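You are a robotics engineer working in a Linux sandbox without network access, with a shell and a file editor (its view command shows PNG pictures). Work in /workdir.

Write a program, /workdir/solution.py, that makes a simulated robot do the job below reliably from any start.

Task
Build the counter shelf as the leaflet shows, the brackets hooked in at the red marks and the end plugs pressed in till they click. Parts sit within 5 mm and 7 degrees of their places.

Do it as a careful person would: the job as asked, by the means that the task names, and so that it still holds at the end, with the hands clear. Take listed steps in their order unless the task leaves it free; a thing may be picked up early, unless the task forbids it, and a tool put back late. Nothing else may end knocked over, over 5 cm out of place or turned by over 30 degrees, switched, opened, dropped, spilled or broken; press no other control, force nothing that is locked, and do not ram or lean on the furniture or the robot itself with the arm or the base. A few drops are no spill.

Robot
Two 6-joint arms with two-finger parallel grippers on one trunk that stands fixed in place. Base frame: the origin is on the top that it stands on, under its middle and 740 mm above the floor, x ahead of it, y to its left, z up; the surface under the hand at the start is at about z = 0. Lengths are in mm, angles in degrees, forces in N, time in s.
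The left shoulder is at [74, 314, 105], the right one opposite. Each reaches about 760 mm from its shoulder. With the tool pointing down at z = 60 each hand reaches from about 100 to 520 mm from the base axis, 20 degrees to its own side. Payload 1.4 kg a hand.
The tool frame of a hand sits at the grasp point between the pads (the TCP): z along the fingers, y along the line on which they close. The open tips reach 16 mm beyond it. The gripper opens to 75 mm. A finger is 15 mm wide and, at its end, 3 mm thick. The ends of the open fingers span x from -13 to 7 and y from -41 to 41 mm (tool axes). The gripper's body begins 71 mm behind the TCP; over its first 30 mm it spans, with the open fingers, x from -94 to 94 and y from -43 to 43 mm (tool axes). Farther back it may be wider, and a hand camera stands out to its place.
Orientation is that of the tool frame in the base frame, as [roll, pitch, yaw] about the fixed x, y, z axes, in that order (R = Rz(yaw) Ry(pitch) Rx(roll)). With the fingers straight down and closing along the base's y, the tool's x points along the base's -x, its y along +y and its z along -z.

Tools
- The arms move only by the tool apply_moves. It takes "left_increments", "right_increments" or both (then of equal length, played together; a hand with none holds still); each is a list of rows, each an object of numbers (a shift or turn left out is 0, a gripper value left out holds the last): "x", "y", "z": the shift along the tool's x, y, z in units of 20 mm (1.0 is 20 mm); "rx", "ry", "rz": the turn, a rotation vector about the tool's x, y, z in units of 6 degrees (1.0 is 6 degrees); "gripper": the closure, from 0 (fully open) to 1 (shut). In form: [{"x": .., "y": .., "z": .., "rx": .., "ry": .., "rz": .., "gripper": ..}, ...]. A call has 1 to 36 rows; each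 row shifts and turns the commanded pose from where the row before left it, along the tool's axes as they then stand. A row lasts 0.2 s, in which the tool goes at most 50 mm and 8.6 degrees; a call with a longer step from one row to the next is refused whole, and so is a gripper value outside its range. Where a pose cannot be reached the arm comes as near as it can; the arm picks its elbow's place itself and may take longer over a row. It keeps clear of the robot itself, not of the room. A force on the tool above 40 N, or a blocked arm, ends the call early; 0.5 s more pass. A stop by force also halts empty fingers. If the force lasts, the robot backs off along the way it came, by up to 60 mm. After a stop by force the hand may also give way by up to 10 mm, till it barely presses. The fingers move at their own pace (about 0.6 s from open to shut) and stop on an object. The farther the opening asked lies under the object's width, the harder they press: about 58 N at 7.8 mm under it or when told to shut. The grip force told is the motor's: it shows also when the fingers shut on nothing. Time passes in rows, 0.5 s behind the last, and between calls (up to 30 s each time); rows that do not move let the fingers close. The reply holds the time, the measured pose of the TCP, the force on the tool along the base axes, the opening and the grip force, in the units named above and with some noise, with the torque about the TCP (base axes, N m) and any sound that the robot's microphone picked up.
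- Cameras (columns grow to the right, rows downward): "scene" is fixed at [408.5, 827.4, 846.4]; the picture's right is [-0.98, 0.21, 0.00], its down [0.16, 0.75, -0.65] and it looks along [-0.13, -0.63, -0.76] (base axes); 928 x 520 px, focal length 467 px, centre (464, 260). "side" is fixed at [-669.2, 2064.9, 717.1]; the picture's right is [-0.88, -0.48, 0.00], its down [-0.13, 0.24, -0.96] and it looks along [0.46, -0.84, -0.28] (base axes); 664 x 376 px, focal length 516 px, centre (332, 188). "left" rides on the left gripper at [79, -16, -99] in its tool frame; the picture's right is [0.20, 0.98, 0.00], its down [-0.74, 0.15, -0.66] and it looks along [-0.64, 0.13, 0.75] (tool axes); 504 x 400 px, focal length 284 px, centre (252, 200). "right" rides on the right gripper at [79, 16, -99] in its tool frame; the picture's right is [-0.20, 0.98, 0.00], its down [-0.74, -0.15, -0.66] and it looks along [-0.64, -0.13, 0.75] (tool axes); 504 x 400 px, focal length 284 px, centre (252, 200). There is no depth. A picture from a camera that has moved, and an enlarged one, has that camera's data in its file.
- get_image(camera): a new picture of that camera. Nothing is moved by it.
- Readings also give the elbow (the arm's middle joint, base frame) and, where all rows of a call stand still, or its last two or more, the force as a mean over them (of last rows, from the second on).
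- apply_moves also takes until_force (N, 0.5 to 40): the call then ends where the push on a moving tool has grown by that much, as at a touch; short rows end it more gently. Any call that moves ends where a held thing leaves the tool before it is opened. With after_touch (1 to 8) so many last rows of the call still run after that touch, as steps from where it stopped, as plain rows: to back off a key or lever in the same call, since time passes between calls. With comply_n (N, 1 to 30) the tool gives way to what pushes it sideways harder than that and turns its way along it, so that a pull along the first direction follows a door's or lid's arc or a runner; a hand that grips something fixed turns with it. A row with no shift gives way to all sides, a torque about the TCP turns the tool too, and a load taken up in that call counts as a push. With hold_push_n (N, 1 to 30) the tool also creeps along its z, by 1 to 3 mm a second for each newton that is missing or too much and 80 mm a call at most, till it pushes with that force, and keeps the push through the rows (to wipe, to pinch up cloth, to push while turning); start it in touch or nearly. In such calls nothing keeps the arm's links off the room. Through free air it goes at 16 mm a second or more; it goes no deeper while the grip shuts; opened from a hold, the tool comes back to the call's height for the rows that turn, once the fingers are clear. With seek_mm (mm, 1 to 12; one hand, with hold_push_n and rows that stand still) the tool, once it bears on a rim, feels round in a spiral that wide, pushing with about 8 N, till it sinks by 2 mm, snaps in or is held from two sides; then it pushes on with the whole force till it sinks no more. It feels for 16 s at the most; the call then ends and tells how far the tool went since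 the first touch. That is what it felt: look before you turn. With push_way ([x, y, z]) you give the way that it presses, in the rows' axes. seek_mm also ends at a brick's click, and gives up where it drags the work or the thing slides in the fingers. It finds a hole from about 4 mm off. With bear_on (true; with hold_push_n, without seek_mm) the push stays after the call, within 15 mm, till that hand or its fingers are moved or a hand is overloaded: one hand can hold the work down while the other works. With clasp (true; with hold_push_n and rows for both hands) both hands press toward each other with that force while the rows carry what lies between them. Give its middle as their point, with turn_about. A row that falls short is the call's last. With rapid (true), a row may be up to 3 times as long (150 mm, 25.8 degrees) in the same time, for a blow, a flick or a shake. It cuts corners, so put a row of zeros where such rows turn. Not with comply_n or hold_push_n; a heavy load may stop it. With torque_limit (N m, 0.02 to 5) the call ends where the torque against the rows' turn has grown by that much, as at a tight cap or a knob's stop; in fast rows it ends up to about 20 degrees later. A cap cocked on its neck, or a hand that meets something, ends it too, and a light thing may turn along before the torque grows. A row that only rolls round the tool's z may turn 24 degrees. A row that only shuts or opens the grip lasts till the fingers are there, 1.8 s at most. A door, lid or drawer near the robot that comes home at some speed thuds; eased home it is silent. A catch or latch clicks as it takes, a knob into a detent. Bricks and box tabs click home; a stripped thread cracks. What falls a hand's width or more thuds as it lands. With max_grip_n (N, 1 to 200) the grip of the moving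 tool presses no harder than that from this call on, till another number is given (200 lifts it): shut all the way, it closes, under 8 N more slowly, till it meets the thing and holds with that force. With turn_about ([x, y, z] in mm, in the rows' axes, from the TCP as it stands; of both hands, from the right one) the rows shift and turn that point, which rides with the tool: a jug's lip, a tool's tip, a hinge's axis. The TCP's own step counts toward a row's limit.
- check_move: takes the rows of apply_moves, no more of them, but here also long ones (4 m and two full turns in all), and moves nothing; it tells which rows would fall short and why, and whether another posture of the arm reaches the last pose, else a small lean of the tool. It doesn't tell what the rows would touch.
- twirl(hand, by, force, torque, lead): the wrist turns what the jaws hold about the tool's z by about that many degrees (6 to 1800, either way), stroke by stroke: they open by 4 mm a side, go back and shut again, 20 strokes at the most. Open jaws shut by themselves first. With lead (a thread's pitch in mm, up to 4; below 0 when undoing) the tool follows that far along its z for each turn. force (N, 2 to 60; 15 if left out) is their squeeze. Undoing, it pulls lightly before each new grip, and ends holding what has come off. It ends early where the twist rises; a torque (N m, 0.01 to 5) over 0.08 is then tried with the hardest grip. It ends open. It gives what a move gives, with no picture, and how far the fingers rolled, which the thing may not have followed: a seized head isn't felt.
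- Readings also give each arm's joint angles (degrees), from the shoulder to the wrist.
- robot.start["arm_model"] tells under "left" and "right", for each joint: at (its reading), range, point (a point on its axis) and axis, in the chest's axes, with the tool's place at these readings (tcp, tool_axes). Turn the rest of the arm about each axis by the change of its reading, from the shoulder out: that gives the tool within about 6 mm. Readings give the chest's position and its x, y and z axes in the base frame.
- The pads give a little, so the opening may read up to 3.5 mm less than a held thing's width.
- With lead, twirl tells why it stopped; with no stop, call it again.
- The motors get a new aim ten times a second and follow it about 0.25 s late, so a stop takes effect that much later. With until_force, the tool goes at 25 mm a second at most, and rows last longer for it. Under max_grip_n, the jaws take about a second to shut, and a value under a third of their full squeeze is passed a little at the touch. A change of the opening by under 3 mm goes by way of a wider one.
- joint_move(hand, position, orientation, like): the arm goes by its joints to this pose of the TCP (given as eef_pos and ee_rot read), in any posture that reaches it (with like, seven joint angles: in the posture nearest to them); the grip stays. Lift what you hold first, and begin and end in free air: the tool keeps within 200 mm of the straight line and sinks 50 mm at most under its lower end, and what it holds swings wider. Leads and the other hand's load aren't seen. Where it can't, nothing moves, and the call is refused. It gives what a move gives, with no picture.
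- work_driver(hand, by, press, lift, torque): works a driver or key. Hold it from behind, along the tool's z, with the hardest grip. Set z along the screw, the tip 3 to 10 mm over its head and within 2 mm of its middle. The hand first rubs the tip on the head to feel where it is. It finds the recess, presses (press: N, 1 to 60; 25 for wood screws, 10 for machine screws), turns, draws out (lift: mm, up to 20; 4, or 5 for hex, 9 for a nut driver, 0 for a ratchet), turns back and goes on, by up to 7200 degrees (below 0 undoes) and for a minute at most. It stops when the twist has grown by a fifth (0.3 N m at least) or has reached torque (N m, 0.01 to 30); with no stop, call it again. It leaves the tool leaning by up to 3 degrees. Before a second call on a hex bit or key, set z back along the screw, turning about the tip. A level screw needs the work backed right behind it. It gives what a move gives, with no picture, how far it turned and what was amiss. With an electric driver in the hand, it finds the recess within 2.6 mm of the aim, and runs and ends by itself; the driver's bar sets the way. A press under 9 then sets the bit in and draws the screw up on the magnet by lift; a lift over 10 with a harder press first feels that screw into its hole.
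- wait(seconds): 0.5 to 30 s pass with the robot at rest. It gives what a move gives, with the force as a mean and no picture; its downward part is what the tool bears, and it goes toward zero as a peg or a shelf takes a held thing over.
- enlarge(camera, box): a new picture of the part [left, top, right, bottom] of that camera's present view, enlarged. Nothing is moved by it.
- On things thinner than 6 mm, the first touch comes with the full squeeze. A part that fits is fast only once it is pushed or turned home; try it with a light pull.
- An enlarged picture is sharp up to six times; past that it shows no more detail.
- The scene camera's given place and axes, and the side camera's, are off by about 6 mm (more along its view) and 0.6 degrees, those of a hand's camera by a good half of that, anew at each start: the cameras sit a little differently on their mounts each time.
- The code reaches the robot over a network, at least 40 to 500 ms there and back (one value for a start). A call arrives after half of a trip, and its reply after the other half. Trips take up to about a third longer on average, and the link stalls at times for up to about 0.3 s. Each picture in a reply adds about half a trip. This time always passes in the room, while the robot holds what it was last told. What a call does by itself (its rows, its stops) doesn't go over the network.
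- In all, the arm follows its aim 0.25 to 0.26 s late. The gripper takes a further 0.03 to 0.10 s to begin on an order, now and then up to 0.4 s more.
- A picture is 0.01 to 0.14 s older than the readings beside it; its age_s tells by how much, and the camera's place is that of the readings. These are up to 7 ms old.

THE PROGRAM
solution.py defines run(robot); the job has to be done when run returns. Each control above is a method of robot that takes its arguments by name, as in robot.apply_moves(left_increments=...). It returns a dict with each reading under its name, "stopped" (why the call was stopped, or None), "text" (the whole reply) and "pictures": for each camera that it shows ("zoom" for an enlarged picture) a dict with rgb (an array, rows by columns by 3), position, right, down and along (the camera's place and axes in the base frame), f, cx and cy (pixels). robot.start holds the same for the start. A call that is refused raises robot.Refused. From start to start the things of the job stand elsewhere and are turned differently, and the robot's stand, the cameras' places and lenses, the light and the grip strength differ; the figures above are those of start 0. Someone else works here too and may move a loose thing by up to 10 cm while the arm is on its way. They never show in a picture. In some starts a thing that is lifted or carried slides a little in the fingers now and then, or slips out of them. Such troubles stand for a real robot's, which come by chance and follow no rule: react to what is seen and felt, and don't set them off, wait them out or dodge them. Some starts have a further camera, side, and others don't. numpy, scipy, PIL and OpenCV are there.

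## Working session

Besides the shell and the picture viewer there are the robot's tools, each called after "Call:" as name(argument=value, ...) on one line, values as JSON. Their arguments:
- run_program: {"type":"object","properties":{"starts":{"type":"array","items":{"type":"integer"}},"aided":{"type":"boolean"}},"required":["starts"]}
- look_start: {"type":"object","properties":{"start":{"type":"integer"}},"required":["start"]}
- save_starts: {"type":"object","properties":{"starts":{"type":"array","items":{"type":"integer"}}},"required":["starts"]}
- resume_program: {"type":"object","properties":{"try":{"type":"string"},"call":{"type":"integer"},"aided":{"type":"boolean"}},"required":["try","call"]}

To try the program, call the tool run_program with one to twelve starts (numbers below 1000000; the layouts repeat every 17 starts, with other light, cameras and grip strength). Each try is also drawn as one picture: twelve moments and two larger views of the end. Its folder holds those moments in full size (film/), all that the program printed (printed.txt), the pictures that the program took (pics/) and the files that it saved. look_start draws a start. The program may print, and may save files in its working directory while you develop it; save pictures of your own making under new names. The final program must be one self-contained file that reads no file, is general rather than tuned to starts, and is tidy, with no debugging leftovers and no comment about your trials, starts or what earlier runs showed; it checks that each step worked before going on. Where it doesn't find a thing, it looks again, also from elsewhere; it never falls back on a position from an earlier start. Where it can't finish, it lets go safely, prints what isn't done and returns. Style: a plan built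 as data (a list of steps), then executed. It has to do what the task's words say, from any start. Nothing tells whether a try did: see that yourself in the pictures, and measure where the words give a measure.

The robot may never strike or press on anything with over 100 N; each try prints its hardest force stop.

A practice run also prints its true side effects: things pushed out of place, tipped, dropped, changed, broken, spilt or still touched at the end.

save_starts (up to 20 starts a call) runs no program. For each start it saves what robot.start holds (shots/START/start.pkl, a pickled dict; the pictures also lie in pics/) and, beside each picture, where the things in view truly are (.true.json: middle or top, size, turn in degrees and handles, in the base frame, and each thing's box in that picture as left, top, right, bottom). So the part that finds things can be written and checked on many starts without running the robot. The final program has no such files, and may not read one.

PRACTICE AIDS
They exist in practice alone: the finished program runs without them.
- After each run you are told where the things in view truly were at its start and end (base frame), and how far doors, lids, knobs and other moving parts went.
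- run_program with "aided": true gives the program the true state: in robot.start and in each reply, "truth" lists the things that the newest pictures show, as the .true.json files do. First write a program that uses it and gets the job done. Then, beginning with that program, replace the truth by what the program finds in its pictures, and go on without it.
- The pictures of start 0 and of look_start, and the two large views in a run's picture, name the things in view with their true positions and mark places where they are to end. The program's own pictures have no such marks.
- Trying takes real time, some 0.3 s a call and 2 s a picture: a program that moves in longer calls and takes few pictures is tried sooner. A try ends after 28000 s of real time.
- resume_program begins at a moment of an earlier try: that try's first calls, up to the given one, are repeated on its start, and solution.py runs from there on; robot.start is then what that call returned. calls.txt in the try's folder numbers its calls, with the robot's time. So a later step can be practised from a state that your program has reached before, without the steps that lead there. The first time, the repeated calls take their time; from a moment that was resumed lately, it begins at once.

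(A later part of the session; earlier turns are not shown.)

```bash
cd /workdir; cat src/g_world.py src/h_grasps.py src/i_skills.py src/k_plan.py
```

```text
# ---------------------------------------------------------------------------
# The world: the robot, the things around it, and looking at them
# ---------------------------------------------------------------------------

def upright_axes(body):
    """The base frame's axes at a body's middle."""
    return shift(*body.middle)


class World:
    def __init__(self, robot):
        self.robot, self.belief, self.things, self.clicks = robot, Belief(), [], 0
        self.arms = [Arm(self, "left", 1), Arm(self, "right", -1)]
        self.camera = Body("scene", None, camera_pose(robot.start["pictures"]["scene"]))
        self.lens = Lens(robot.start["pictures"]["scene"], self.camera)
        self.belief.loosen(self.camera, (6, 6, 10, 0.6, 0.6, 0.6))
        self.furnish(630)

    def furnish(self, wall):
        pieces = [(box((-150, 900), 1200, (-40, 0)), WOOD, 0), (box((wall, wall + 80), 1200, (0, 900)), GREY, 0),
                  (np.vstack([ring(0, 0, z, 54) for z in (0, 75)]), GREY, 0), rod_piece((0, 0, 80), (-130, 0, 500), 32)]
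        pieces += [(box((22, 98), (y - 102, y + 102), (0, 21)), GREY, 0) for y in (-300, 300)]
        self.room = Body("room", Shape(pieces))

    def add(self, kind, T, spread):
        body = Body(kind, SHAPES[kind], T)
        self.things.append(body)
        self.belief.loosen(body, spread, upright_axes(body))
        return body

    def blockers(self, arm, without=()):
        """All that an arm must keep clear of."""
        things = [b for b in self.things if b is not arm.held]
        return solids([b for b in [self.room, *things, *arm.other.bodies] if b not in without])

    def call(self, name, **arguments):
        reply = getattr(self.robot, name)(**arguments)
        self.clicks += "click" in reply["text"]
        if "left_eef_pos" in reply:
            for arm in self.arms:
                before = arm.motors
                arm.read(reply)
                if arm.name + "_increments" in arguments or arm.sweep(arm.motors, before) > 3:
                    arm.stirred(before)
        return reply

    def play(self, aims, **options):
        """Commands the motors of one arm or both, row by row."""
        count = max(len(a) for a in aims.values())
        for rows in np.array_split(np.arange(count), (count + 35) // 36):
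            moves = {arm.name + "_increments": arm.rows(a[np.minimum(rows, len(a) - 1)]) for arm, a in aims.items()}
            stopped = self.call("apply_moves", **moves, **options)["stopped"]
            if stopped:
                for arm in aims:
                    arm.command = arm.reading
                raise Failed(stopped)

    def scenery(self, eye):
        """What can hide things from a camera; eye is an arm or the world itself."""
        robot = [b for arm in self.arms for b in arm.bodies if arm is not eye or b is not arm.wrist]
        return self.things + robot

    def view(self, eye, spot=None, width=None):
        """A new picture, or one enlarged to show a width (mm) around a spot."""
        name = eye.camera.name
        if spot is None:
            return View(self.call("get_image", camera=name)["pictures"][name], eye.camera)
        (pixel,), (depth,) = eye.lens.project([spot])
        size = eye.lens.size * np.clip(width * eye.lens.f / depth / eye.lens.size[1], 0.2, 0.8)
        corner = np.clip(pixel - size / 2, 0, eye.lens.size - size)
        zoom = self.call("enlarge", camera=name, box=[int(v) for v in (*corner, *(corner + size))])
        return View(zoom["pictures"]["zoom"], eye.camera)

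    def digest(self, eye, view, wanted=()):
        """Fits what is known to a view, with a wider search for wanted things. Gives the things that it bears out."""
        belief, scene = self.belief, self.scenery(eye)
        shown = [b for b in self.things if b.name != "leaflet" and view.shows(view.project(apply(b.pose, b.shape.point[::5]))[0], -30).any()]
        for body in shown:
            belief.loosen(body, (0.06, 0.03))
        doubts = {b: belief.doubt(b, None if b.parent is None else b.parent) for b in shown}
        known = [b for b in shown if doubts[b] < 2.5 + min(doubts.values())]
        seen = [o.body for o in belief.fit(view, known, scene)]
        for body in shown:
            if body not in known:
                seen += [o.body for o in belief.fit(view, [body], scene, 0.5)]
        for body in wanted:
            for size in (3, 8) if body in shown and body not in seen else ():
                start = belief.snapshot()
                self.unsettle(body, size)
                if belief.fit(view, [body], scene, 0.55):
                    seen.append(body)
                    break
                belief.restore(start)
        return seen

    def unsettle(self, body, size):
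        """Allows for a thing having moved by about this many mm."""
        holder = [arm for arm in self.arms if arm.held is body]
        if holder:
            self.belief.loosen(body, size * np.array([1, 0.05, 1, 0.1, 1.2, 0.1]), holder[0].hand.pose)
        elif body.parent is None:
            tilt = 0.01 if body.name in FIXTURES else 0.2
            self.belief.loosen(body, size * np.array([1, 1, tilt, tilt, tilt, 40 / (20 + body.shape.radius)]), upright_axes(body))
        else:
            self.belief.loosen(body, (0.6 * size, 30 * size / (20 + body.shape.radius)))

    def look(self, eye, wanted=(), spot=None, width=90):
        """Looks with a camera, and closer at a spot. Gives the things that it saw."""
        seen = self.digest(eye, self.view(eye), wanted)
        if spot is not None and eye.lens.shows(eye.lens.project([spot])[0])[0]:
            seen += self.digest(eye, self.view(eye, spot, width), [b for b in wanted if b not in seen])
        return seen

    def find_fingers(self, arm):
        """Finds how the hand's camera sits, from where it sees the fingertips."""
        tips = [Body("tip", TIPS[s], shift(y=s * arm.gap / 2), arm.hand) for s in (-1, 1)]
        view = self.view(arm, apply(arm.hand.pose, (-5, 0, 0)), 100)
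        return len(self.belief.fit(view, tips, tips, 0.5)) == 2

    def vantage(self, arm, spot, bodies, blockers, count=30, span=(130, 280)):
        """The posture from which the arm's camera best tells where the bodies are at a spot."""
        way = unit(RANDOM.standard_normal((6000, 3)) + (0, 0, 0.5))
        eyes = spot + way * RANDOM.uniform(*span, (6000, 1))
        tools = frame(eyes, -way, RANDOM.standard_normal((6000, 3))) @ turn(x=-17) @ inv(arm.camera.local)
        q = arm.posture(tools)
        q = q[(arm.leeway(q) > 3) & (eyes[:, 2] > 40)][:250]
        q = q[arm.room(q, blockers) > 22][:count] if len(q) else q
        others = solids([b for b in self.scenery(arm) if b not in arm.bodies])
        hand = [Body("hand", b.shape, inv(arm.hand.pose) @ b.pose, Body("tool")) for b in (arm.hand, *arm.fingers)]
        lens, costs = copy.copy(arm.lens), []
        at_spot = screws(shift(*spot))
        for T in arm.base.pose @ tool_pose(q):
            for body in hand:
                body.parent.local = T
            lens.camera = Body("camera", None, T @ arm.camera.local)
            hiding = [np.vstack(pair) for pair in zip(others, solids(hand))]
            cost = 0.0
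            for body in bodies:
                info = at_spot.T @ Outline(lens, body, hiding, 120).evidence()[0] @ at_spot
                spread = np.diag(np.linalg.inv(info + np.eye(6) / 4))
                cost += spread[:3].sum() + 0.5 * spread[3:].sum()
            costs.append(cost)
        if not costs:
            raise Failed(f"the {arm.name} hand finds no place to look from")
        return q[np.argsort(np.array(costs) * (1 + arm.sweep(q, arm.q) / 3000))]


# ---------------------------------------------------------------------------
# Grasps: how a part can be held, and which holds suit a place
# ---------------------------------------------------------------------------

SPARE, BACK, LIFT = 22.0, 55.0, 45.0    # the extra opening, and how far the hand stands off and lifts
Grasp = collections.namedtuple("Grasp", "pose width firmness")


@functools.cache
def grasps(kind):
    """All holds on a kind of part, as arrays: the tool in the part's frame, the width, and the firmness up to 1."""
    shape, found = SHAPES[kind], []
    pad = grid(range(-29, 8, 2), 1, range(-15, 16, 2))
    pad = pad[TIPS[1].depth(pad) < 0]
    body = np.vstack([shell(PALM), grouped(np.array([[79, 0, -100, 30.0], [-44, 0, -120, 35]]))])
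    for axis, width, points in PARTS[kind].grips:
        closing, across = np.eye(3)[axis], np.eye(3)[(axis + 1) % 3]
        G = np.array([frame(point, rot(angle * closing) @ across, flip * closing) @ shift(z=-6)
                      for point in points for angle in range(0, 360, 10) for flip in (1, -1)])
        G = G[clearance(body, G, (shape.planes, None)) > 6]
        for T in G:
            spots = [apply(T, pad * (1, s * (width / 2 - 0.7), 1)) for s in (-1, 1)]
            spots = min((p[shape.depth(p) < 0] for p in spots), key=len)
            if len(spots) >= 12:
                lever = norm(np.cross(spots.mean(0) - shape.centre, closing))
                found.append((T, width, min(1, len(spots) / 80) ** 0.5 - lever * PARTS[kind].weight / 400))
    return Grasp(*map(np.array, zip(*found)))


def ease(arm, holds, stations, blockers):
    """For each hold, how easy the hardest station is, from 0 (impossible) to 1.

    A station is (the part's pose, the extra opening, how far the hand stands back).
    """
    q = np.array([arm.posture(T @ holds.pose @ shift(z=-back)) for T, _, back in stations])
    slack = arm.leeway(q).min(0)
    room = np.where(slack > 2.5, 25.0, 0)
    for postures, (_, spare, back) in zip(q, stations):
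        for width in np.unique(holds.width):
            some = np.nonzero((room > 1) & (holds.width == width))[0]
            if len(some):
                here = arm.room(postures[some], blockers, min(75, width + spare))
                room[some] = np.minimum(room[some], here - (6 if back == BACK else 0))
    return np.where(room > 1, 0.65 * np.minimum(1, np.sqrt(abs(room) / 12)) + 0.35 * np.minimum(1, slack / 14), 0)


def pick_stations(T, spare=SPARE):
    return [(T, spare, 0), (T, spare, BACK / 2), (T, spare, BACK), (shift(z=LIFT) @ T, 0, 0)]


def way_in(kind, place):
    """The part's poses on its way to its place; the first is where a coarse move may end."""
    offsets = [np.array(offset, float) for offset, _ in PARTS[kind].way]
    first = offsets[0] + 22 * unit(offsets[0] - offsets[1]) - ((0, 16, 0) if kind == "board" else 0)
    return [place @ shift(*offset) for offset in [first] + offsets]


def place_stations(kind, place):
    return [(T, 0, 0) for T in way_in(kind, place)[::-1]] + [(place, SPARE, back) for back in (0, BACK / 2, BACK)]


# ---------------------------------------------------------------------------
# Handling the parts
# ---------------------------------------------------------------------------

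def note(*words):
    pass


def park(arm):
    if arm.sweep(arm.q, arm.rest) > 40:
        arm.go(arm.rest)


def hold(arm, part, grasp):
    """The fingers have closed on a part: it lies flat between the pads, about where it was."""
    belief = arm.world.belief
    off = inv(part.pose @ grasp.pose) @ arm.hand.pose
    belief.attach(part, arm.hand)
    part.local = inv(grasp.pose @ shift(off[0, 3], 0, off[2, 3]) @ turn(y=rotvec(off)[1]))
    belief.loosen(part, (1.5, 0.2, 1.5, 0.3, 1.5, 0.3), arm.hand.pose, keep=0)
    arm.held = part


def pick(arm, part, grasp):
    world = arm.world
    arm.set_gap(grasp.width + SPARE)
    arm.go(arm.posture(part.pose @ grasp.pose @ shift(z=-BACK)))
    for back in (BACK, 14):
        note("pre", back, arm.settle(part.pose @ grasp.pose @ shift(z=-back), 2, 1))
        if part not in world.look(arm, [part]) and back == BACK:
            raise Failed(f"the {part.name} isn't where it was")
    note("at", arm.settle(part.pose @ grasp.pose, 1.2, 2))
    arm.set_gap(0)
    note("gap", arm.gap)
    if not -4 < arm.gap - grasp.width < 2.5:
        raise Failed(f"the {part.name} isn't in the fingers")
    hold(arm, part, grasp)
    note("lift", arm.glide(shift(z=LIFT) @ arm.hand.pose, pace=4))
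    note("lift2", arm.glide(arm.hand.pose))
    world.look(arm, [part])


def release(arm, support):
    world, part = arm.world, arm.held
    world.belief.attach(part, support)
    arm.held = None
    arm.set_gap(arm.gap + SPARE)
    world.unsettle(part, 2)
    note("back", arm.glide(arm.hand.pose @ shift(z=-BACK), pace=4, strength=2))


def site(step, supports):
    """Where a step's part belongs, from the parts that bear it."""
    T = supports[0].pose
    if len(supports) == 2:
        U = supports[1].pose
        up = T[:3, 2] + U[:3, 2]
        along = unit(U[:3, 3] - T[:3, 3])
        T = frame((T[:3, 3] + U[:3, 3]) / 2, up - (up @ along) * along, np.cross(up, along))
    return T @ shift(*step.offset)


def fit_in(arm, step, supports, half_turn):
    world, part, watcher = arm.world, arm.held, arm.other

    def place():
        return site(step, supports) @ turn(z=half_turn)

    def tool(k):
        return way_in(part.name, place())[k] @ inv(part.local)

    arm.go(arm.posture(tool(0)))
    note("arrived", arm.settle(tool(0), 2, 1))
    spot = apply(place(), step.spot)
    for body in supports:
        world.unsettle(body, 0.5)
    world.look(arm, [part, *supports])
    for q in world.vantage(watcher, spot, [part, *supports], world.blockers(watcher))[:3]:
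        watcher.go(q)
        break
    for attempt in range(3):
        world.look(watcher, [part, *supports], spot)
        note("off", difference(part.pose, way_in(part.name, place())[1]), world.belief.doubt(part, supports[0]))
        if attempt and norm(difference(part.pose, way_in(part.name, place())[1])) < 1:
            break
        note("settled", arm.settle(tool(1), 0.6))
    for k, (_, push) in enumerate(PARTS[part.name].way[1:], 2):
        push = None if push is None else place()[:3, :3] @ push
        last = k == len(PARTS[part.name].way)
        note("way", k, arm.glide(tool(k), push=push, pace=2, strength=2.2, weight=1 - last), arm.force)
        world.unsettle(part, 1)
        world.look(watcher, [part, *supports], spot)
        note("off", difference(part.pose, way_in(part.name, place())[k]))
    release(arm, supports[0])
    world.look(watcher, [part, *supports], spot)
    world.look(arm, [part, *supports])
    note("final", difference(part.pose, place()), inv(supports[0].pose) @ part.pose[:, 3])


# ---------------------------------------------------------------------------
# The plan
# ---------------------------------------------------------------------------

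# on: the steps whose parts bear this one; offset: its place from them; spot: what to watch, from its place
Step = collections.namedtuple("Step", "name kind on offset spot")
PLAN = [
    Step("left upright", "upright", ["plinth"], (-SOCKET_X, SOCKET_Y, PLINTH_TOP), (0, 0, 56)),
    Step("right upright", "upright", ["plinth"], (SOCKET_X, SOCKET_Y, PLINTH_TOP), (0, 0, 56)),
    Step("lower left bracket", "bracket", ["left upright"], (0, -10, 102), (0, -5, -15)),
    Step("lower right bracket", "bracket", ["right upright"], (0, -10, 102), (0, -5, -15)),
    Step("lower board", "board", ["lower left bracket", "lower right bracket"], (0, -50, 0), (0, 0, 0)),
    Step("lower rail", "rail", ["lower board"], (0, HOLE_Y, 10), (0, 0, 0)),
    Step("upper left bracket", "bracket", ["left upright"], (0, -10, 230), (0, -5, -15)),
    Step("upper right bracket", "bracket", ["right upright"], (0, -10, 230), (0, -5, -15)),
    Step("upper board", "board", ["upper left bracket", "upper right bracket"], (0, -50, 0), (0, 0, 0)),
    Step("upper rail", "rail", ["upper board"], (0, HOLE_Y, 10), (0, 0, 0)),
    Step("left plug", "plug", ["left upright"], (0, 0, 280), (0, 0, 5)),
    Step("right plug", "plug", ["right upright"], (0, 0, 280), (0, 0, 5)),
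]


def choose(world, step, place, built):
    holds, best = grasps(step.kind), (0, None)
    for arm in world.arms:
        for part in world.things:
            if part.name == step.kind and part not in built.values():
                blockers = world.blockers(arm, [part])
                picking = ease(arm, holds, pick_stations(part.pose), blockers)
                for half_turn in PARTS[step.kind].turns:
                    some = Grasp(*(a[picking > 0] for a in holds))
                    if not len(some.pose):
                        continue
                    placing = ease(arm, some, place_stations(step.kind, place @ turn(z=half_turn)), blockers)
                    score = np.where(placing > 0, picking[picking > 0] + 1.5 * placing + some.firmness, 0)
                    k = score.argmax()
                    note(arm.name, part.middle, len(some.pose), (placing > 0).sum(), score[k], picking[picking > 0][k], placing[k], some.firmness[k])
                    best = max(best, (score[k] - norm(arm.shoulder[:3, 3] - place[:3, 3]) / 1000, (arm, part, Grasp(*(a[k] for a in some)), half_turn)), key=lambda b: b[0])
    if best[1] is None:
        raise Failed("no way to hold it")
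    return best[1]


def do_step(world, step, built):
    supports = [built[name] for name in step.on]
    arm, part, grasp, half_turn = choose(world, step, site(step, supports), built)
    note("grasp", arm.name, grasp.pose[:3, 3], grasp.pose[:3, 2], grasp.pose[:3, 0], grasp.width)
    pick(arm, part, grasp)
    fit_in(arm, step, supports, half_turn)
    built[step.name] = part
    for arm in (arm.other, arm):
        park(arm)
```

```bash
cd /workdir; cat dev/lib.py dev/build.py dev/fake.py dev/t1.py dev/t2.py; cat tab.py; ls runs; ls shots | head -50; cat solution.py | head -40
```

```text
import glob,json,sys,time,pickle,os
for _f in sorted(glob.glob('/workdir/src/[a-y]_*.py')): exec(compile(open(_f).read(),_f,'exec'))
np.set_printoptions(precision=2,suppress=True,linewidth=170)
def load(f):
    p=json.load(open(f[:-4]+'.json'));p={k:np.array(v) for k,v in p.items()};p['rgb']=cv2.imread(f)[:,:,::-1].copy();return p
def draw(view,outlines,s=1,gam=0.7):
    im=(255*(view.rgb/255)**gam).astype(np.uint8)
    if s!=1: im=cv2.resize(im,None,fx=s,fy=s,interpolation=cv2.INTER_CUBIC)
    for o in outlines:
        if o.view is not view or not len(o.point): continue
        px=o.lines()[1];sure=o.match(0)[3] if o.found is not None else np.zeros(len(px))
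        for p,k in zip(px,sure):
            cv2.circle(im,tuple(np.round(((p+.5)*s-.5)*16).astype(int).tolist()),16,(0,255,255) if k>.5 else (255,0,255),-1,cv2.LINE_AA,4)
    return im
def sheet(ims,cols=2,out='/workdir/v/m.png',scale=1):
    w=max(i.shape[1] for i in ims);h=max(i.shape[0] for i in ims)
    ims=[np.pad(i,((0,h-i.shape[0]),(0,w-i.shape[1]),(0,0))) for i in ims]
    while len(ims)%cols: ims.append(ims[0]*0)
    M=np.vstack([np.hstack(ims[i:i+cols]) for i in range(0,len(ims),cols)])
    if scale!=1: M=cv2.resize(M,None,fx=scale,fy=scale,interpolation=cv2.INTER_AREA)
    cv2.imwrite(out,M[:,:,::-1])
def wire(im,p,shape,T,col=(255,255,0),s=1,C=None):
    C=camera_pose(p) if C is None else C
    P=apply(inv(C)@T,shape.point);ok=P[:,2]>20;uv=(P[ok,:2]/P[ok,2:]*p['f']+[p['cx'],p['cy']])*s-.5
    uv=uv.round().astype(int);uv=uv[(uv>=0).all(1)&(uv[:,0]<im.shape[1])&(uv[:,1]<im.shape[0])];im[uv[:,1],uv[:,0]]=col
def qread(r,h):
    a=r[h+'_joint angles']; s=1 if h=='left' else -1
    return np.array([-s*a[0],a[1],a[3],a[4],s*(a[5]-90),-s*a[6]])
def bright(rgb,s=1,gam=.7):
    im=(255*(np.asarray(rgb)/255)**gam).astype(np.uint8)
    return cv2.resize(im,None,fx=s,fy=s,interpolation=cv2.INTER_CUBIC) if s!=1 else im
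def truth_bodies(truth):
    out=[]
    for t in truth:
        k=t['name'].split()[-1]
        if k=='tray': k='left tray' if t['centre'][1]>0 else 'right tray'
        if k not in SHAPES: continue
        R=turn(z=t['yaw']);tilt=t['tilt']
        if k=='upright': R=R@turn(x=-90)
        elif k=='board': R=R@turn(x=-90)
        elif k=='rail' and tilt>45: R=R@turn(x=90)
        elif k=='bracket' and tilt>45: R=turn(z=t['yaw']-90+27.2)@turn(y=90)
        elif k=='bracket': R=R@turn(x=tilt)
        b=Body(k,SHAPES[k],shift(*t['centre'])@R@shift(*-SHAPES[k].centre));b.odd=(k=='bracket' and 0<tilt) or (k=='rail' and tilt>45)
        out.append(b)
    return out
import glob
def text(): return ''.join(open(f).read().rstrip('\n')+'\n\n\n' for f in sorted(glob.glob('/workdir/src/[a-y]_*.py'))).rstrip('\n')+'\n'
if __name__=='__main__': open('/workdir/dev/prog.py','w').write(text())
import numpy as np,pickle,os,sys
sys.path.insert(0,'/workdir/dev');import kin
from scipy.spatial.transform import Rotation as Ro
class Fake:
    class Refused(Exception): pass
    def __init__(s,n):
        s.start=pickle.load(open(f'/workdir/shots/{n}/start.pkl','rb'));s.T={h:kin.reading(s.start,h) for h in kin.SIDE};s.t=0;s.gap={h:75. for h in kin.SIDE}
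    def reply(s,**k):
        r=dict(s.start,stopped=None,text='',clock=s.t)
        for h,T in s.T.items():
            r[h+'_eef_pos']=T[:3,3].tolist();r[h+'_ee_rot']=Ro.from_matrix(T[:3,:3]).as_euler('xyz',degrees=True).tolist();r[h+'_joint angles']=kin.qlike(h,kin.ik(h,T));r[h+'_finger_gap']=s.gap[h]
        r.update(k);return r
    def apply_moves(s,**k):
        n=0
        for h in s.T:
            for row in k.get(h+'_increments',[]):
                p=np.array([row[c] for c in 'xyz'])*20;v=np.array([row['r'+c] for c in 'xyz'])*6;m=3 if k.get('rapid') else 1
                assert np.linalg.norm(p)<50*m and np.linalg.norm(v)<8.6*m,(p,v)
                s.T[h]=s.T[h]@kin.pose(kin.rot(v),p)
                if 'gripper' in row: s.gap[h]=75*(1-row['gripper'])
            n=max(n,len(k.get(h+'_increments',[])))
        assert 0<n<=36
        s.t+=.2*n+.7;return s.reply()
    def joint_move(s,**k): return s.reply()
    def get_image(s,camera): s.t+=.5;return s.reply()
    def enlarge(s,camera,box): s.t+=.5;return dict(pictures={'zoom':s.start['pictures'][camera]},stopped=None)
if __name__=='__main__':
    n=int(sys.argv[1]);os.makedirs(f'/tmp/start{n}',exist_ok=True);os.chdir(f'/tmp/start{n}')
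    g={};exec(open('/workdir/solution.py').read(),g);R=Fake(n);g['run'](R);print('time',R.t)
exec(open('/workdir/dev/lib.py').read())
from fake import Fake
note=print
for k in PARTS: t=time.time();g=grasps(k);print(k,len(g.pose),g.firmness.max(),time.time()-t)
n=int(sys.argv[1]);W=World(Fake(n))
for b in truth_bodies(json.load(open(f'/workdir/shots/truth{n}.json'))): W.add(b.name,b.pose,(1,1))
for a in W.arms: a.linkage.angles=a.rest;a.linkage.displace(a.linkage.errors,0)
built={'plinth':[b for b in W.things if b.name=='plinth'][0]}
for step in PLAN:
    t=time.time();print('==',step.name);sup=[built[n] for n in step.on]
    arm,part,g,h=choose(W,step,site(step,sup),built);part.pose=site(step,sup)@turn(z=h);built[step.name]=part
    print(arm.name,g.pose[:3,3],g.pose[:3,2],g.pose[:3,0],g.width,arm.posture(part.pose@g.pose),time.time()-t)
exec(open('/workdir/dev/lib.py').read())
from fake import Fake
BACK=32
def way_in(kind, place): return [place @ shift(*o) for o,_ in PARTS[kind].way]
def table(n,move=None):
    W=World(Fake(n));tr=json.load(open(f'/workdir/shots/truth{n}.json'))
    for b in truth_bodies(tr): W.add(b.name,b.pose,(1,1))
    for a in W.arms: a.linkage.angles=a.rest;a.linkage.displace(a.linkage.errors,0)
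    P=[b for b in W.things if b.name=='plinth'][0];trays=[b for b in W.things if 'tray' in b.name];c=np.mean([b.middle for b in trays],0)
    if not any(b.name=='leaflet' for b in W.things): W.add('leaflet',shift(c[0]+130,c[1])@turn(z=-90),(1,1))
    if heading(P.pose)>0: P.pose=P.pose@turn(z=180)
    if move is not None: P.pose=move(c)
    # nominal parts
    W.things=[b for b in W.things if b.name in FIXTURES]
    for t in trays:
        s=1 if t.name[0]=='l' else -1
        W.add('upright',t.pose@shift(78*s,-140,28)@turn(x=-90),(1,1));W.add('board',t.pose@shift(-83*s,0,56)@pose(rotation=rot(69.28*np.array([-1,s,-s]))),(1,1));W.add('plug',shift(150,s*180,10),(1,1))
        for y in (-20,135): W.add('bracket',t.pose@shift(25*s,y,56),(1,1))
        W.add('rail',t.pose@shift(-25*s,20,18)@turn(z=90),(1,1))
    built={'plinth':P};out=f'{n:2} {P.pose[:2,3].round()} {heading(P.pose):5.0f} '
    for step in PLAN:
        sup=[built[k] for k in step.on];place=site(step,sup);H=grasps(step.kind);res=[];best=(-1,None)
        for arm in W.arms:
            parts=[b for b in W.things if b.name==step.kind and b not in built.values()]
            pl=np.max([ease(arm,H,place_stations(step.kind,place@turn(z=h)),W.blockers(arm)) for h in PARTS[step.kind].turns],0)
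            sc=[np.minimum(pl,ease(arm,H,pick_stations(b.pose),W.blockers(arm,[b]))).max() for b in parts];k=np.argmax(sc)
            res.append(str(min(9,int(sc[k]*10))) if sc[k]>0 else 'h' if pl.max()>0 else '-')
            best=max(best,(sc[k],parts[k]),key=lambda b:b[0])
        best[1].pose=place;built[step.name]=best[1];out+=''.join(res)+' '
    return out
if __name__=='__main__':
    print('   '*7,' '.join(s.kind[:2] for s in PLAN))
    for n in map(int,sys.argv[1:]):
        for dy in (-45,0,45):
            for yaw in (-105,-90,-75): print(table(n,lambda c:shift(c[0]-(63 if yaw==-90 else 100),c[1]+dy)@turn(z=yaw)))
import json,glob,pickle,sys
for s in sorted(int(d.split('/')[1]) for d in glob.glob('shots/[0-9]*')):
    if len(sys.argv)>1 and str(s) not in sys.argv[1:]: continue
    try: st=pickle.load(open(f'shots/{s}/start.pkl','rb'))
    except Exception as e: continue
    th={}
    for f in glob.glob(f'shots/{s}/pics/*.true.json'):
        for t in json.load(open(f))['things']:
            th[(t['name'],tuple(t.get('centre',[0])))]=t
    p=st['pictures']['scene']
    print('==',s,list(st['pictures']),p['position'],p['along'],p['f'],p['rgb'].shape,st['left_eef_pos'],st['right_eef_pos'])
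    for k in sorted(th):
        t=th[k]
        print('   ',t['name'],t.get('centre'),t.get('size'),t.get('yaw'),t.get('tilt'),t.get('foot_top_z'))
002_start1
003_start3
004_start3
005_start3
005_start7
006_start9
007_start16
008_start16
009_start16
010_start4
011_start4
012_start16
013_start16
014_start1
015_start14
015_start16
015_start2
015_start7
016_start24
016_start41
016_start58
016_start7
016_start75
016_start92
0
1
11
12
13
14
15
16
2
3
4
5
6
7
8
9
truth0.json
truth1.json
truth11.json
truth12.json
truth13.json
truth14.json
truth15.json
truth16.json
truth2.json
truth3.json
truth4.json
truth5.json
truth6.json
truth7.json
truth8.json
truth9.json
exec(open('/workdir/dev/lib.py').read());exec(open('/workdir/dev/world0.py').read())
FR=np.array([.45,1.15,1.05,1.15,1.1,.95])
def run(robot):
    start=int(os.getcwd().split('start')[-1])
    W=World(robot);W.things=truth_bodies(json.load(open(f'/workdir/shots/truth{start%17}.json')))
    rnd=np.random.default_rng(1);log=[]
    S={7:(2.2,1,8,1,(1,1,1,1,1,1)),24:(2.2,1,8,1,(1,1,-1,-1,1,1)),41:(3,1,10,1,(1,1,-1,1,1,1)),58:(1.7,.8,6,2,(1,1,-1,1,1,1)),75:(1.7,1,6,1,(1,1,-1,1,1,1)),92:(2.2,1.3,6,1,(1,1,-1,1,1,1))}[start]
    for a in W.arms:
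        T=a.hand.pose.copy();T[2,3]=165;a.play(a.paced([a.q,joints(a.side,T)]))
        a.go(np.array([a.side*30,-35,90,60,0,0]))
        W.call('joint_move',hand=a.name,position=a.command[:3,3].tolist(),orientation=Rotation.from_matrix(a.command[:3,:3]).as_euler('xyz',degrees=True).tolist())
    def both(qs,**k): W.call('apply_moves',**{a.name+'_increments':a.rows(q*[a.side,1,1,1,a.side,a.side]) for a,q in zip(W.arms,qs)},**k)
    def now(a): return a.motors*[a.side,1,1,1,a.side,a.side]
    prev=np.array([30,-35,90,60,0,0.])
    for n in range(16):
        while True:
            q=rnd.uniform([-30,-20,50,-50,-50,-100],[20,35,130,80,50,100]);T=tool_pose(1,q)
            if 200<T[2,3]<350 and T[0,3]<430 and T[1,3]>140 and not np.isnan(joints(1,T)[1]) and W.arms[0].room(np.linspace(prev,q,10),W.blockers(W.arms[0])).min()>20: break
        p=W.arms[0].paced([prev,q]);both([p,p]);prev=q
        c=[q.copy(),q.copy()];E=[[now(a)-q] for a in W.arms]
        for it in range(4):
            m=np.repeat(np.r_[np.linspace(S[0],S[1],S[2])*(-1)**np.arange(S[2])],S[3]);m=np.r_[m,0]
            both([x+m[:,None]*FR*S[4] for x in c],rapid=True)
            for k,a in enumerate(W.arms):
                e=now(a)-q;E[k].append(e)
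                if it>0: c[k]-=e*.8
        log+=[(q,np.array(e)) for e in E]
    pickle.dump(log,open('log.pkl','wb'))
```

View /workdir/start0/pics/000_scene.png

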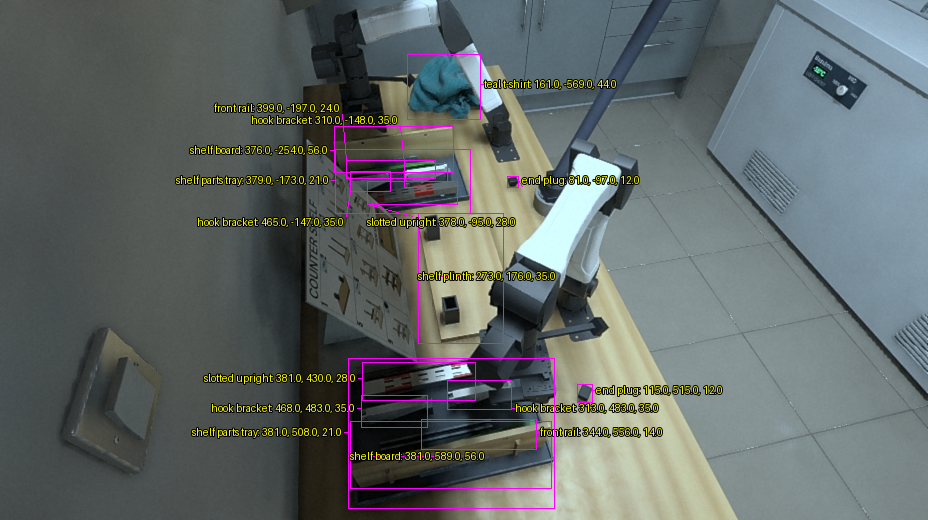

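```bash
cd /workdir; python3 tab.py 7 4 3; cat dev/world0.py; cat dev/t3.py dev/t4.py; ls runs/016_start7
```

```text
== 3 ['scene', 'right', 'left', 'side'] [-227.7 -608.2  768.8] [ 0.5467  0.4793 -0.6866] 686.5 (520, 928, 3) [399.6, 291.4, 114.8] [400.6, -292.8, 122.2]
    counter shelf leaflet [511.0, 20.0, 133.0] [420.0, 193.0, 265.0] -90.0 0 [0.0, 265.0]
    end plug [246.0, 387.0, 20.0] [26.0, 20.0, 24.0] -90.0 0 [8.0, 32.0]
    end plug [276.0, -335.0, 20.0] [26.0, 20.0, 24.0] -22.0 0 [8.0, 32.0]
    front rail [354.0, -467.0, 6.0] [240.0, 12.0, 28.0] 171.0 90 [0.0, 12.0]
    front rail [401.0, 383.0, 24.0] [240.0, 12.0, 28.0] 0.0 0 [10.0, 38.0]
    hook bracket [313.0, 333.0, 35.0] [14.0, 115.0, 54.0] -90.0 0 [8.0, 62.0]
    hook bracket [316.0, -296.0, 35.0] [14.0, 115.0, 54.0] -92.0 0 [8.0, 62.0]
    hook bracket [449.0, -288.0, 32.0] [14.0, 115.0, 54.0] 82.0 5 [-1.0, 64.0]
    hook bracket [468.0, 333.0, 35.0] [14.0, 115.0, 54.0] -90.0 0 [8.0, 62.0]
    shelf board [380.0, -405.0, 56.0] [320.0, 96.0, 16.0] -2.0 90 [8.0, 104.0]
    shelf board [381.0, 440.0, 56.0] [320.0, 96.0, 16.0] -180.0 90 [8.0, 104.0]
    shelf parts tray [381.0, 358.0, 21.0] [220.0, 340.0, 41.0] -90.0 0 [0.0, 41.0]
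    shelf parts tray [383.0, -323.0, 21.0] [220.0, 340.0, 41.0] -92.0 0 [0.0, 41.0]
    shelf plinth [303.0, 22.0, 35.0] [340.0, 170.0, 69.0] -93.0 0 [0.0, 69.0]
    slotted upright [381.0, 280.0, 28.0] [26.0, 20.0, 280.0] -90.0 90 [18.0, 38.0]
    slotted upright [386.0, -245.0, 28.0] [26.0, 20.0, 280.0] -92.0 90 [18.0, 38.0]
== 4 ['scene', 'right', 'left', 'side'] [441.4 917.7 809.5] [-0.111  -0.6869 -0.7183] 469.6 (520, 928, 3) [238.9, 491.4, 109.5] [400.1, -292.7, 122.2]
    end plug [140.0, -259.0, 12.0] [26.0, 20.0, 24.0] -69.0 0 [0.0, 24.0]
    end plug [286.0, 638.0, 12.0] [26.0, 20.0, 24.0] -104.0 0 [0.0, 24.0]
    front rail [401.0, 533.0, 24.0] [240.0, 12.0, 28.0] 0.0 0 [10.0, 38.0]
    front rail [404.0, -211.0, 24.0] [240.0, 12.0, 28.0] -1.0 0 [10.0, 38.0]
    hook bracket [313.0, 483.0, 35.0] [14.0, 115.0, 54.0] -90.0 0 [8.0, 62.0]
    hook bracket [317.0, -160.0, 35.0] [14.0, 115.0, 54.0] -91.0 0 [8.0, 62.0]
    hook bracket [468.0, 483.0, 35.0] [14.0, 115.0, 54.0] -90.0 0 [8.0, 62.0]
    hook bracket [472.0, -161.0, 35.0] [14.0, 115.0, 54.0] -91.0 0 [8.0, 62.0]
    shelf board [381.0, 590.0, 56.0] [320.0, 96.0, 16.0] -180.0 90 [8.0, 104.0]
    shelf board [384.0, -267.0, 56.0] [320.0, 96.0, 16.0] -1.0 90 [8.0, 104.0]
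    shelf parts tray [381.0, 508.0, 21.0] [220.0, 340.0, 41.0] -90.0 0 [0.0, 41.0]
    shelf parts tray [385.0, -186.0, 21.0] [220.0, 340.0, 41.0] -91.0 0 [0.0, 41.0]
    shelf plinth [274.0, 193.0, 35.0] [340.0, 170.0, 69.0] -103.0 0 [0.0, 69.0]
    slotted upright [381.0, 430.0, 28.0] [26.0, 20.0, 280.0] -90.0 90 [18.0, 38.0]
    slotted upright [385.0, -108.0, 28.0] [26.0, 20.0, 280.0] -91.0 90 [18.0, 38.0]
    teal t-shirt [161.0, -569.0, 44.0] None None None None
== 7 ['scene', 'right', 'left', 'side'] [-76.2 563.6 899.8] [ 0.3857 -0.443  -0.8093] 578.0 (520, 928, 3) [398.2, 292.0, 117.9] [399.3, -292.3, 122.6]
    counter shelf leaflet [512.0, 70.0, 133.0] [420.0, 193.0, 265.0] -90.0 0 [0.0, 265.0]
    end plug [147.0, 396.0, 12.0] [26.0, 20.0, 24.0] 160.0 0 [0.0, 24.0]
    end plug [244.0, -308.0, 20.0] [26.0, 20.0, 24.0] -90.0 0 [8.0, 32.0]
    front rail [399.0, -304.0, 24.0] [240.0, 12.0, 28.0] 0.0 0 [10.0, 38.0]
    front rail [401.0, 433.0, 24.0] [240.0, 12.0, 28.0] 0.0 0 [10.0, 38.0]
    hook bracket [313.0, 383.0, 35.0] [14.0, 115.0, 54.0] -90.0 0 [8.0, 62.0]
    hook bracket [353.0, -127.0, 7.0] [14.0, 115.0, 54.0] -30.0 90 [0.0, 14.0]
    hook bracket [466.0, -254.0, 35.0] [14.0, 115.0, 54.0] -90.0 0 [8.0, 62.0]
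    hook bracket [468.0, 383.0, 35.0] [14.0, 115.0, 54.0] -90.0 0 [8.0, 62.0]
    shelf board [379.0, -361.0, 56.0] [320.0, 96.0, 16.0] 0.0 90 [8.0, 104.0]
    shelf board [381.0, 490.0, 56.0] [320.0, 96.0, 16.0] -180.0 90 [8.0, 104.0]
    shelf parts tray [379.0, -279.0, 21.0] [220.0, 340.0, 41.0] -90.0 0 [0.0, 41.0]
    shelf parts tray [381.0, 408.0, 21.0] [220.0, 340.0, 41.0] -90.0 0 [0.0, 41.0]
    shelf plinth [296.0, 70.0, 35.0] [340.0, 170.0, 69.0] -90.0 0 [0.0, 69.0]
    slotted upright [379.0, -201.0, 28.0] [26.0, 20.0, 280.0] -90.0 90 [18.0, 38.0]
    slotted upright [381.0, 330.0, 28.0] [26.0, 20.0, 280.0] -90.0 90 [18.0, 38.0]
class World:
    def __init__(s,robot):
        s.robot=robot;s.arms=[];s.arms=[Arm(s,'left',1),Arm(s,'right',-1)];s.things=[]
        P=[(box((-80,640),900,(-40,0)),WOOD,0),(box((625,700),900,(0,900)),GREY,0),(np.vstack([ring(0,0,z,54) for z in (0,75)]),GREY,0),rod_piece((0,0,80),(-130,0,500),32)]
        s.room=Body('room',Shape(P))
    def call(s,name,**k):
        r=getattr(s.robot,name)(**k);s.reply=r
        if 'left_eef_pos' in r:
            for a in s.arms: a.read(r)
        return r
    def blockers(s,arm,without=()):
        return solids([s.room]+[b for b in s.things if b not in without and b is not arm.held]+[b for a in s.arms if a is not arm for b in a.bodies])
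exec(open('/workdir/dev/lib.py').read())
ims=[]
L=Shape([(prism((-210, 210), [(-96.5, 0), (96.5, 0), (38, 265), (36, 265)]), GREY, 0)])
for s,cam in ((1,'scene'),(16,'scene'),(7,'scene'),(3,'scene'),(8,'side'),(13,'scene')):
    st=pickle.load(open(f'/workdir/shots/{s}/start.pkl','rb'));p=st['pictures'].get(cam,st['pictures']['scene']);im=bright(p['rgb'],1)
    for b in truth_bodies(json.load(open(f'/workdir/shots/truth{s}.json'))):
        if b.name in('leaflet',): wire(im,p,L,b.pose,(0,255,255))
        if b.name in('plinth',) or b.odd: wire(im,p,b.shape,b.pose,(255,0,255))
    ims.append(im)
sheet(ims)
exec(open('/workdir/dev/lib.py').read())
for f in sorted(glob.glob(f'/workdir/runs/{sys.argv[1]}_start*/log.pkl')):
    L=pickle.load(open(f,'rb'));E=np.array([e for q,e in L]);X=np.array([e@jacobian(1,q).T for q,e in L]);print(f.split('/')[-2])
    for i in range(E.shape[1]): print('  ',i,'mean',E[:,i].mean(0),'sd',E[:,i].std(0),'tcp rms',np.sqrt((X[:,i,:3]**2).mean(0)))
calls.txt
film
film.png
log.pkl
pics
printed.txt
solution.py
```

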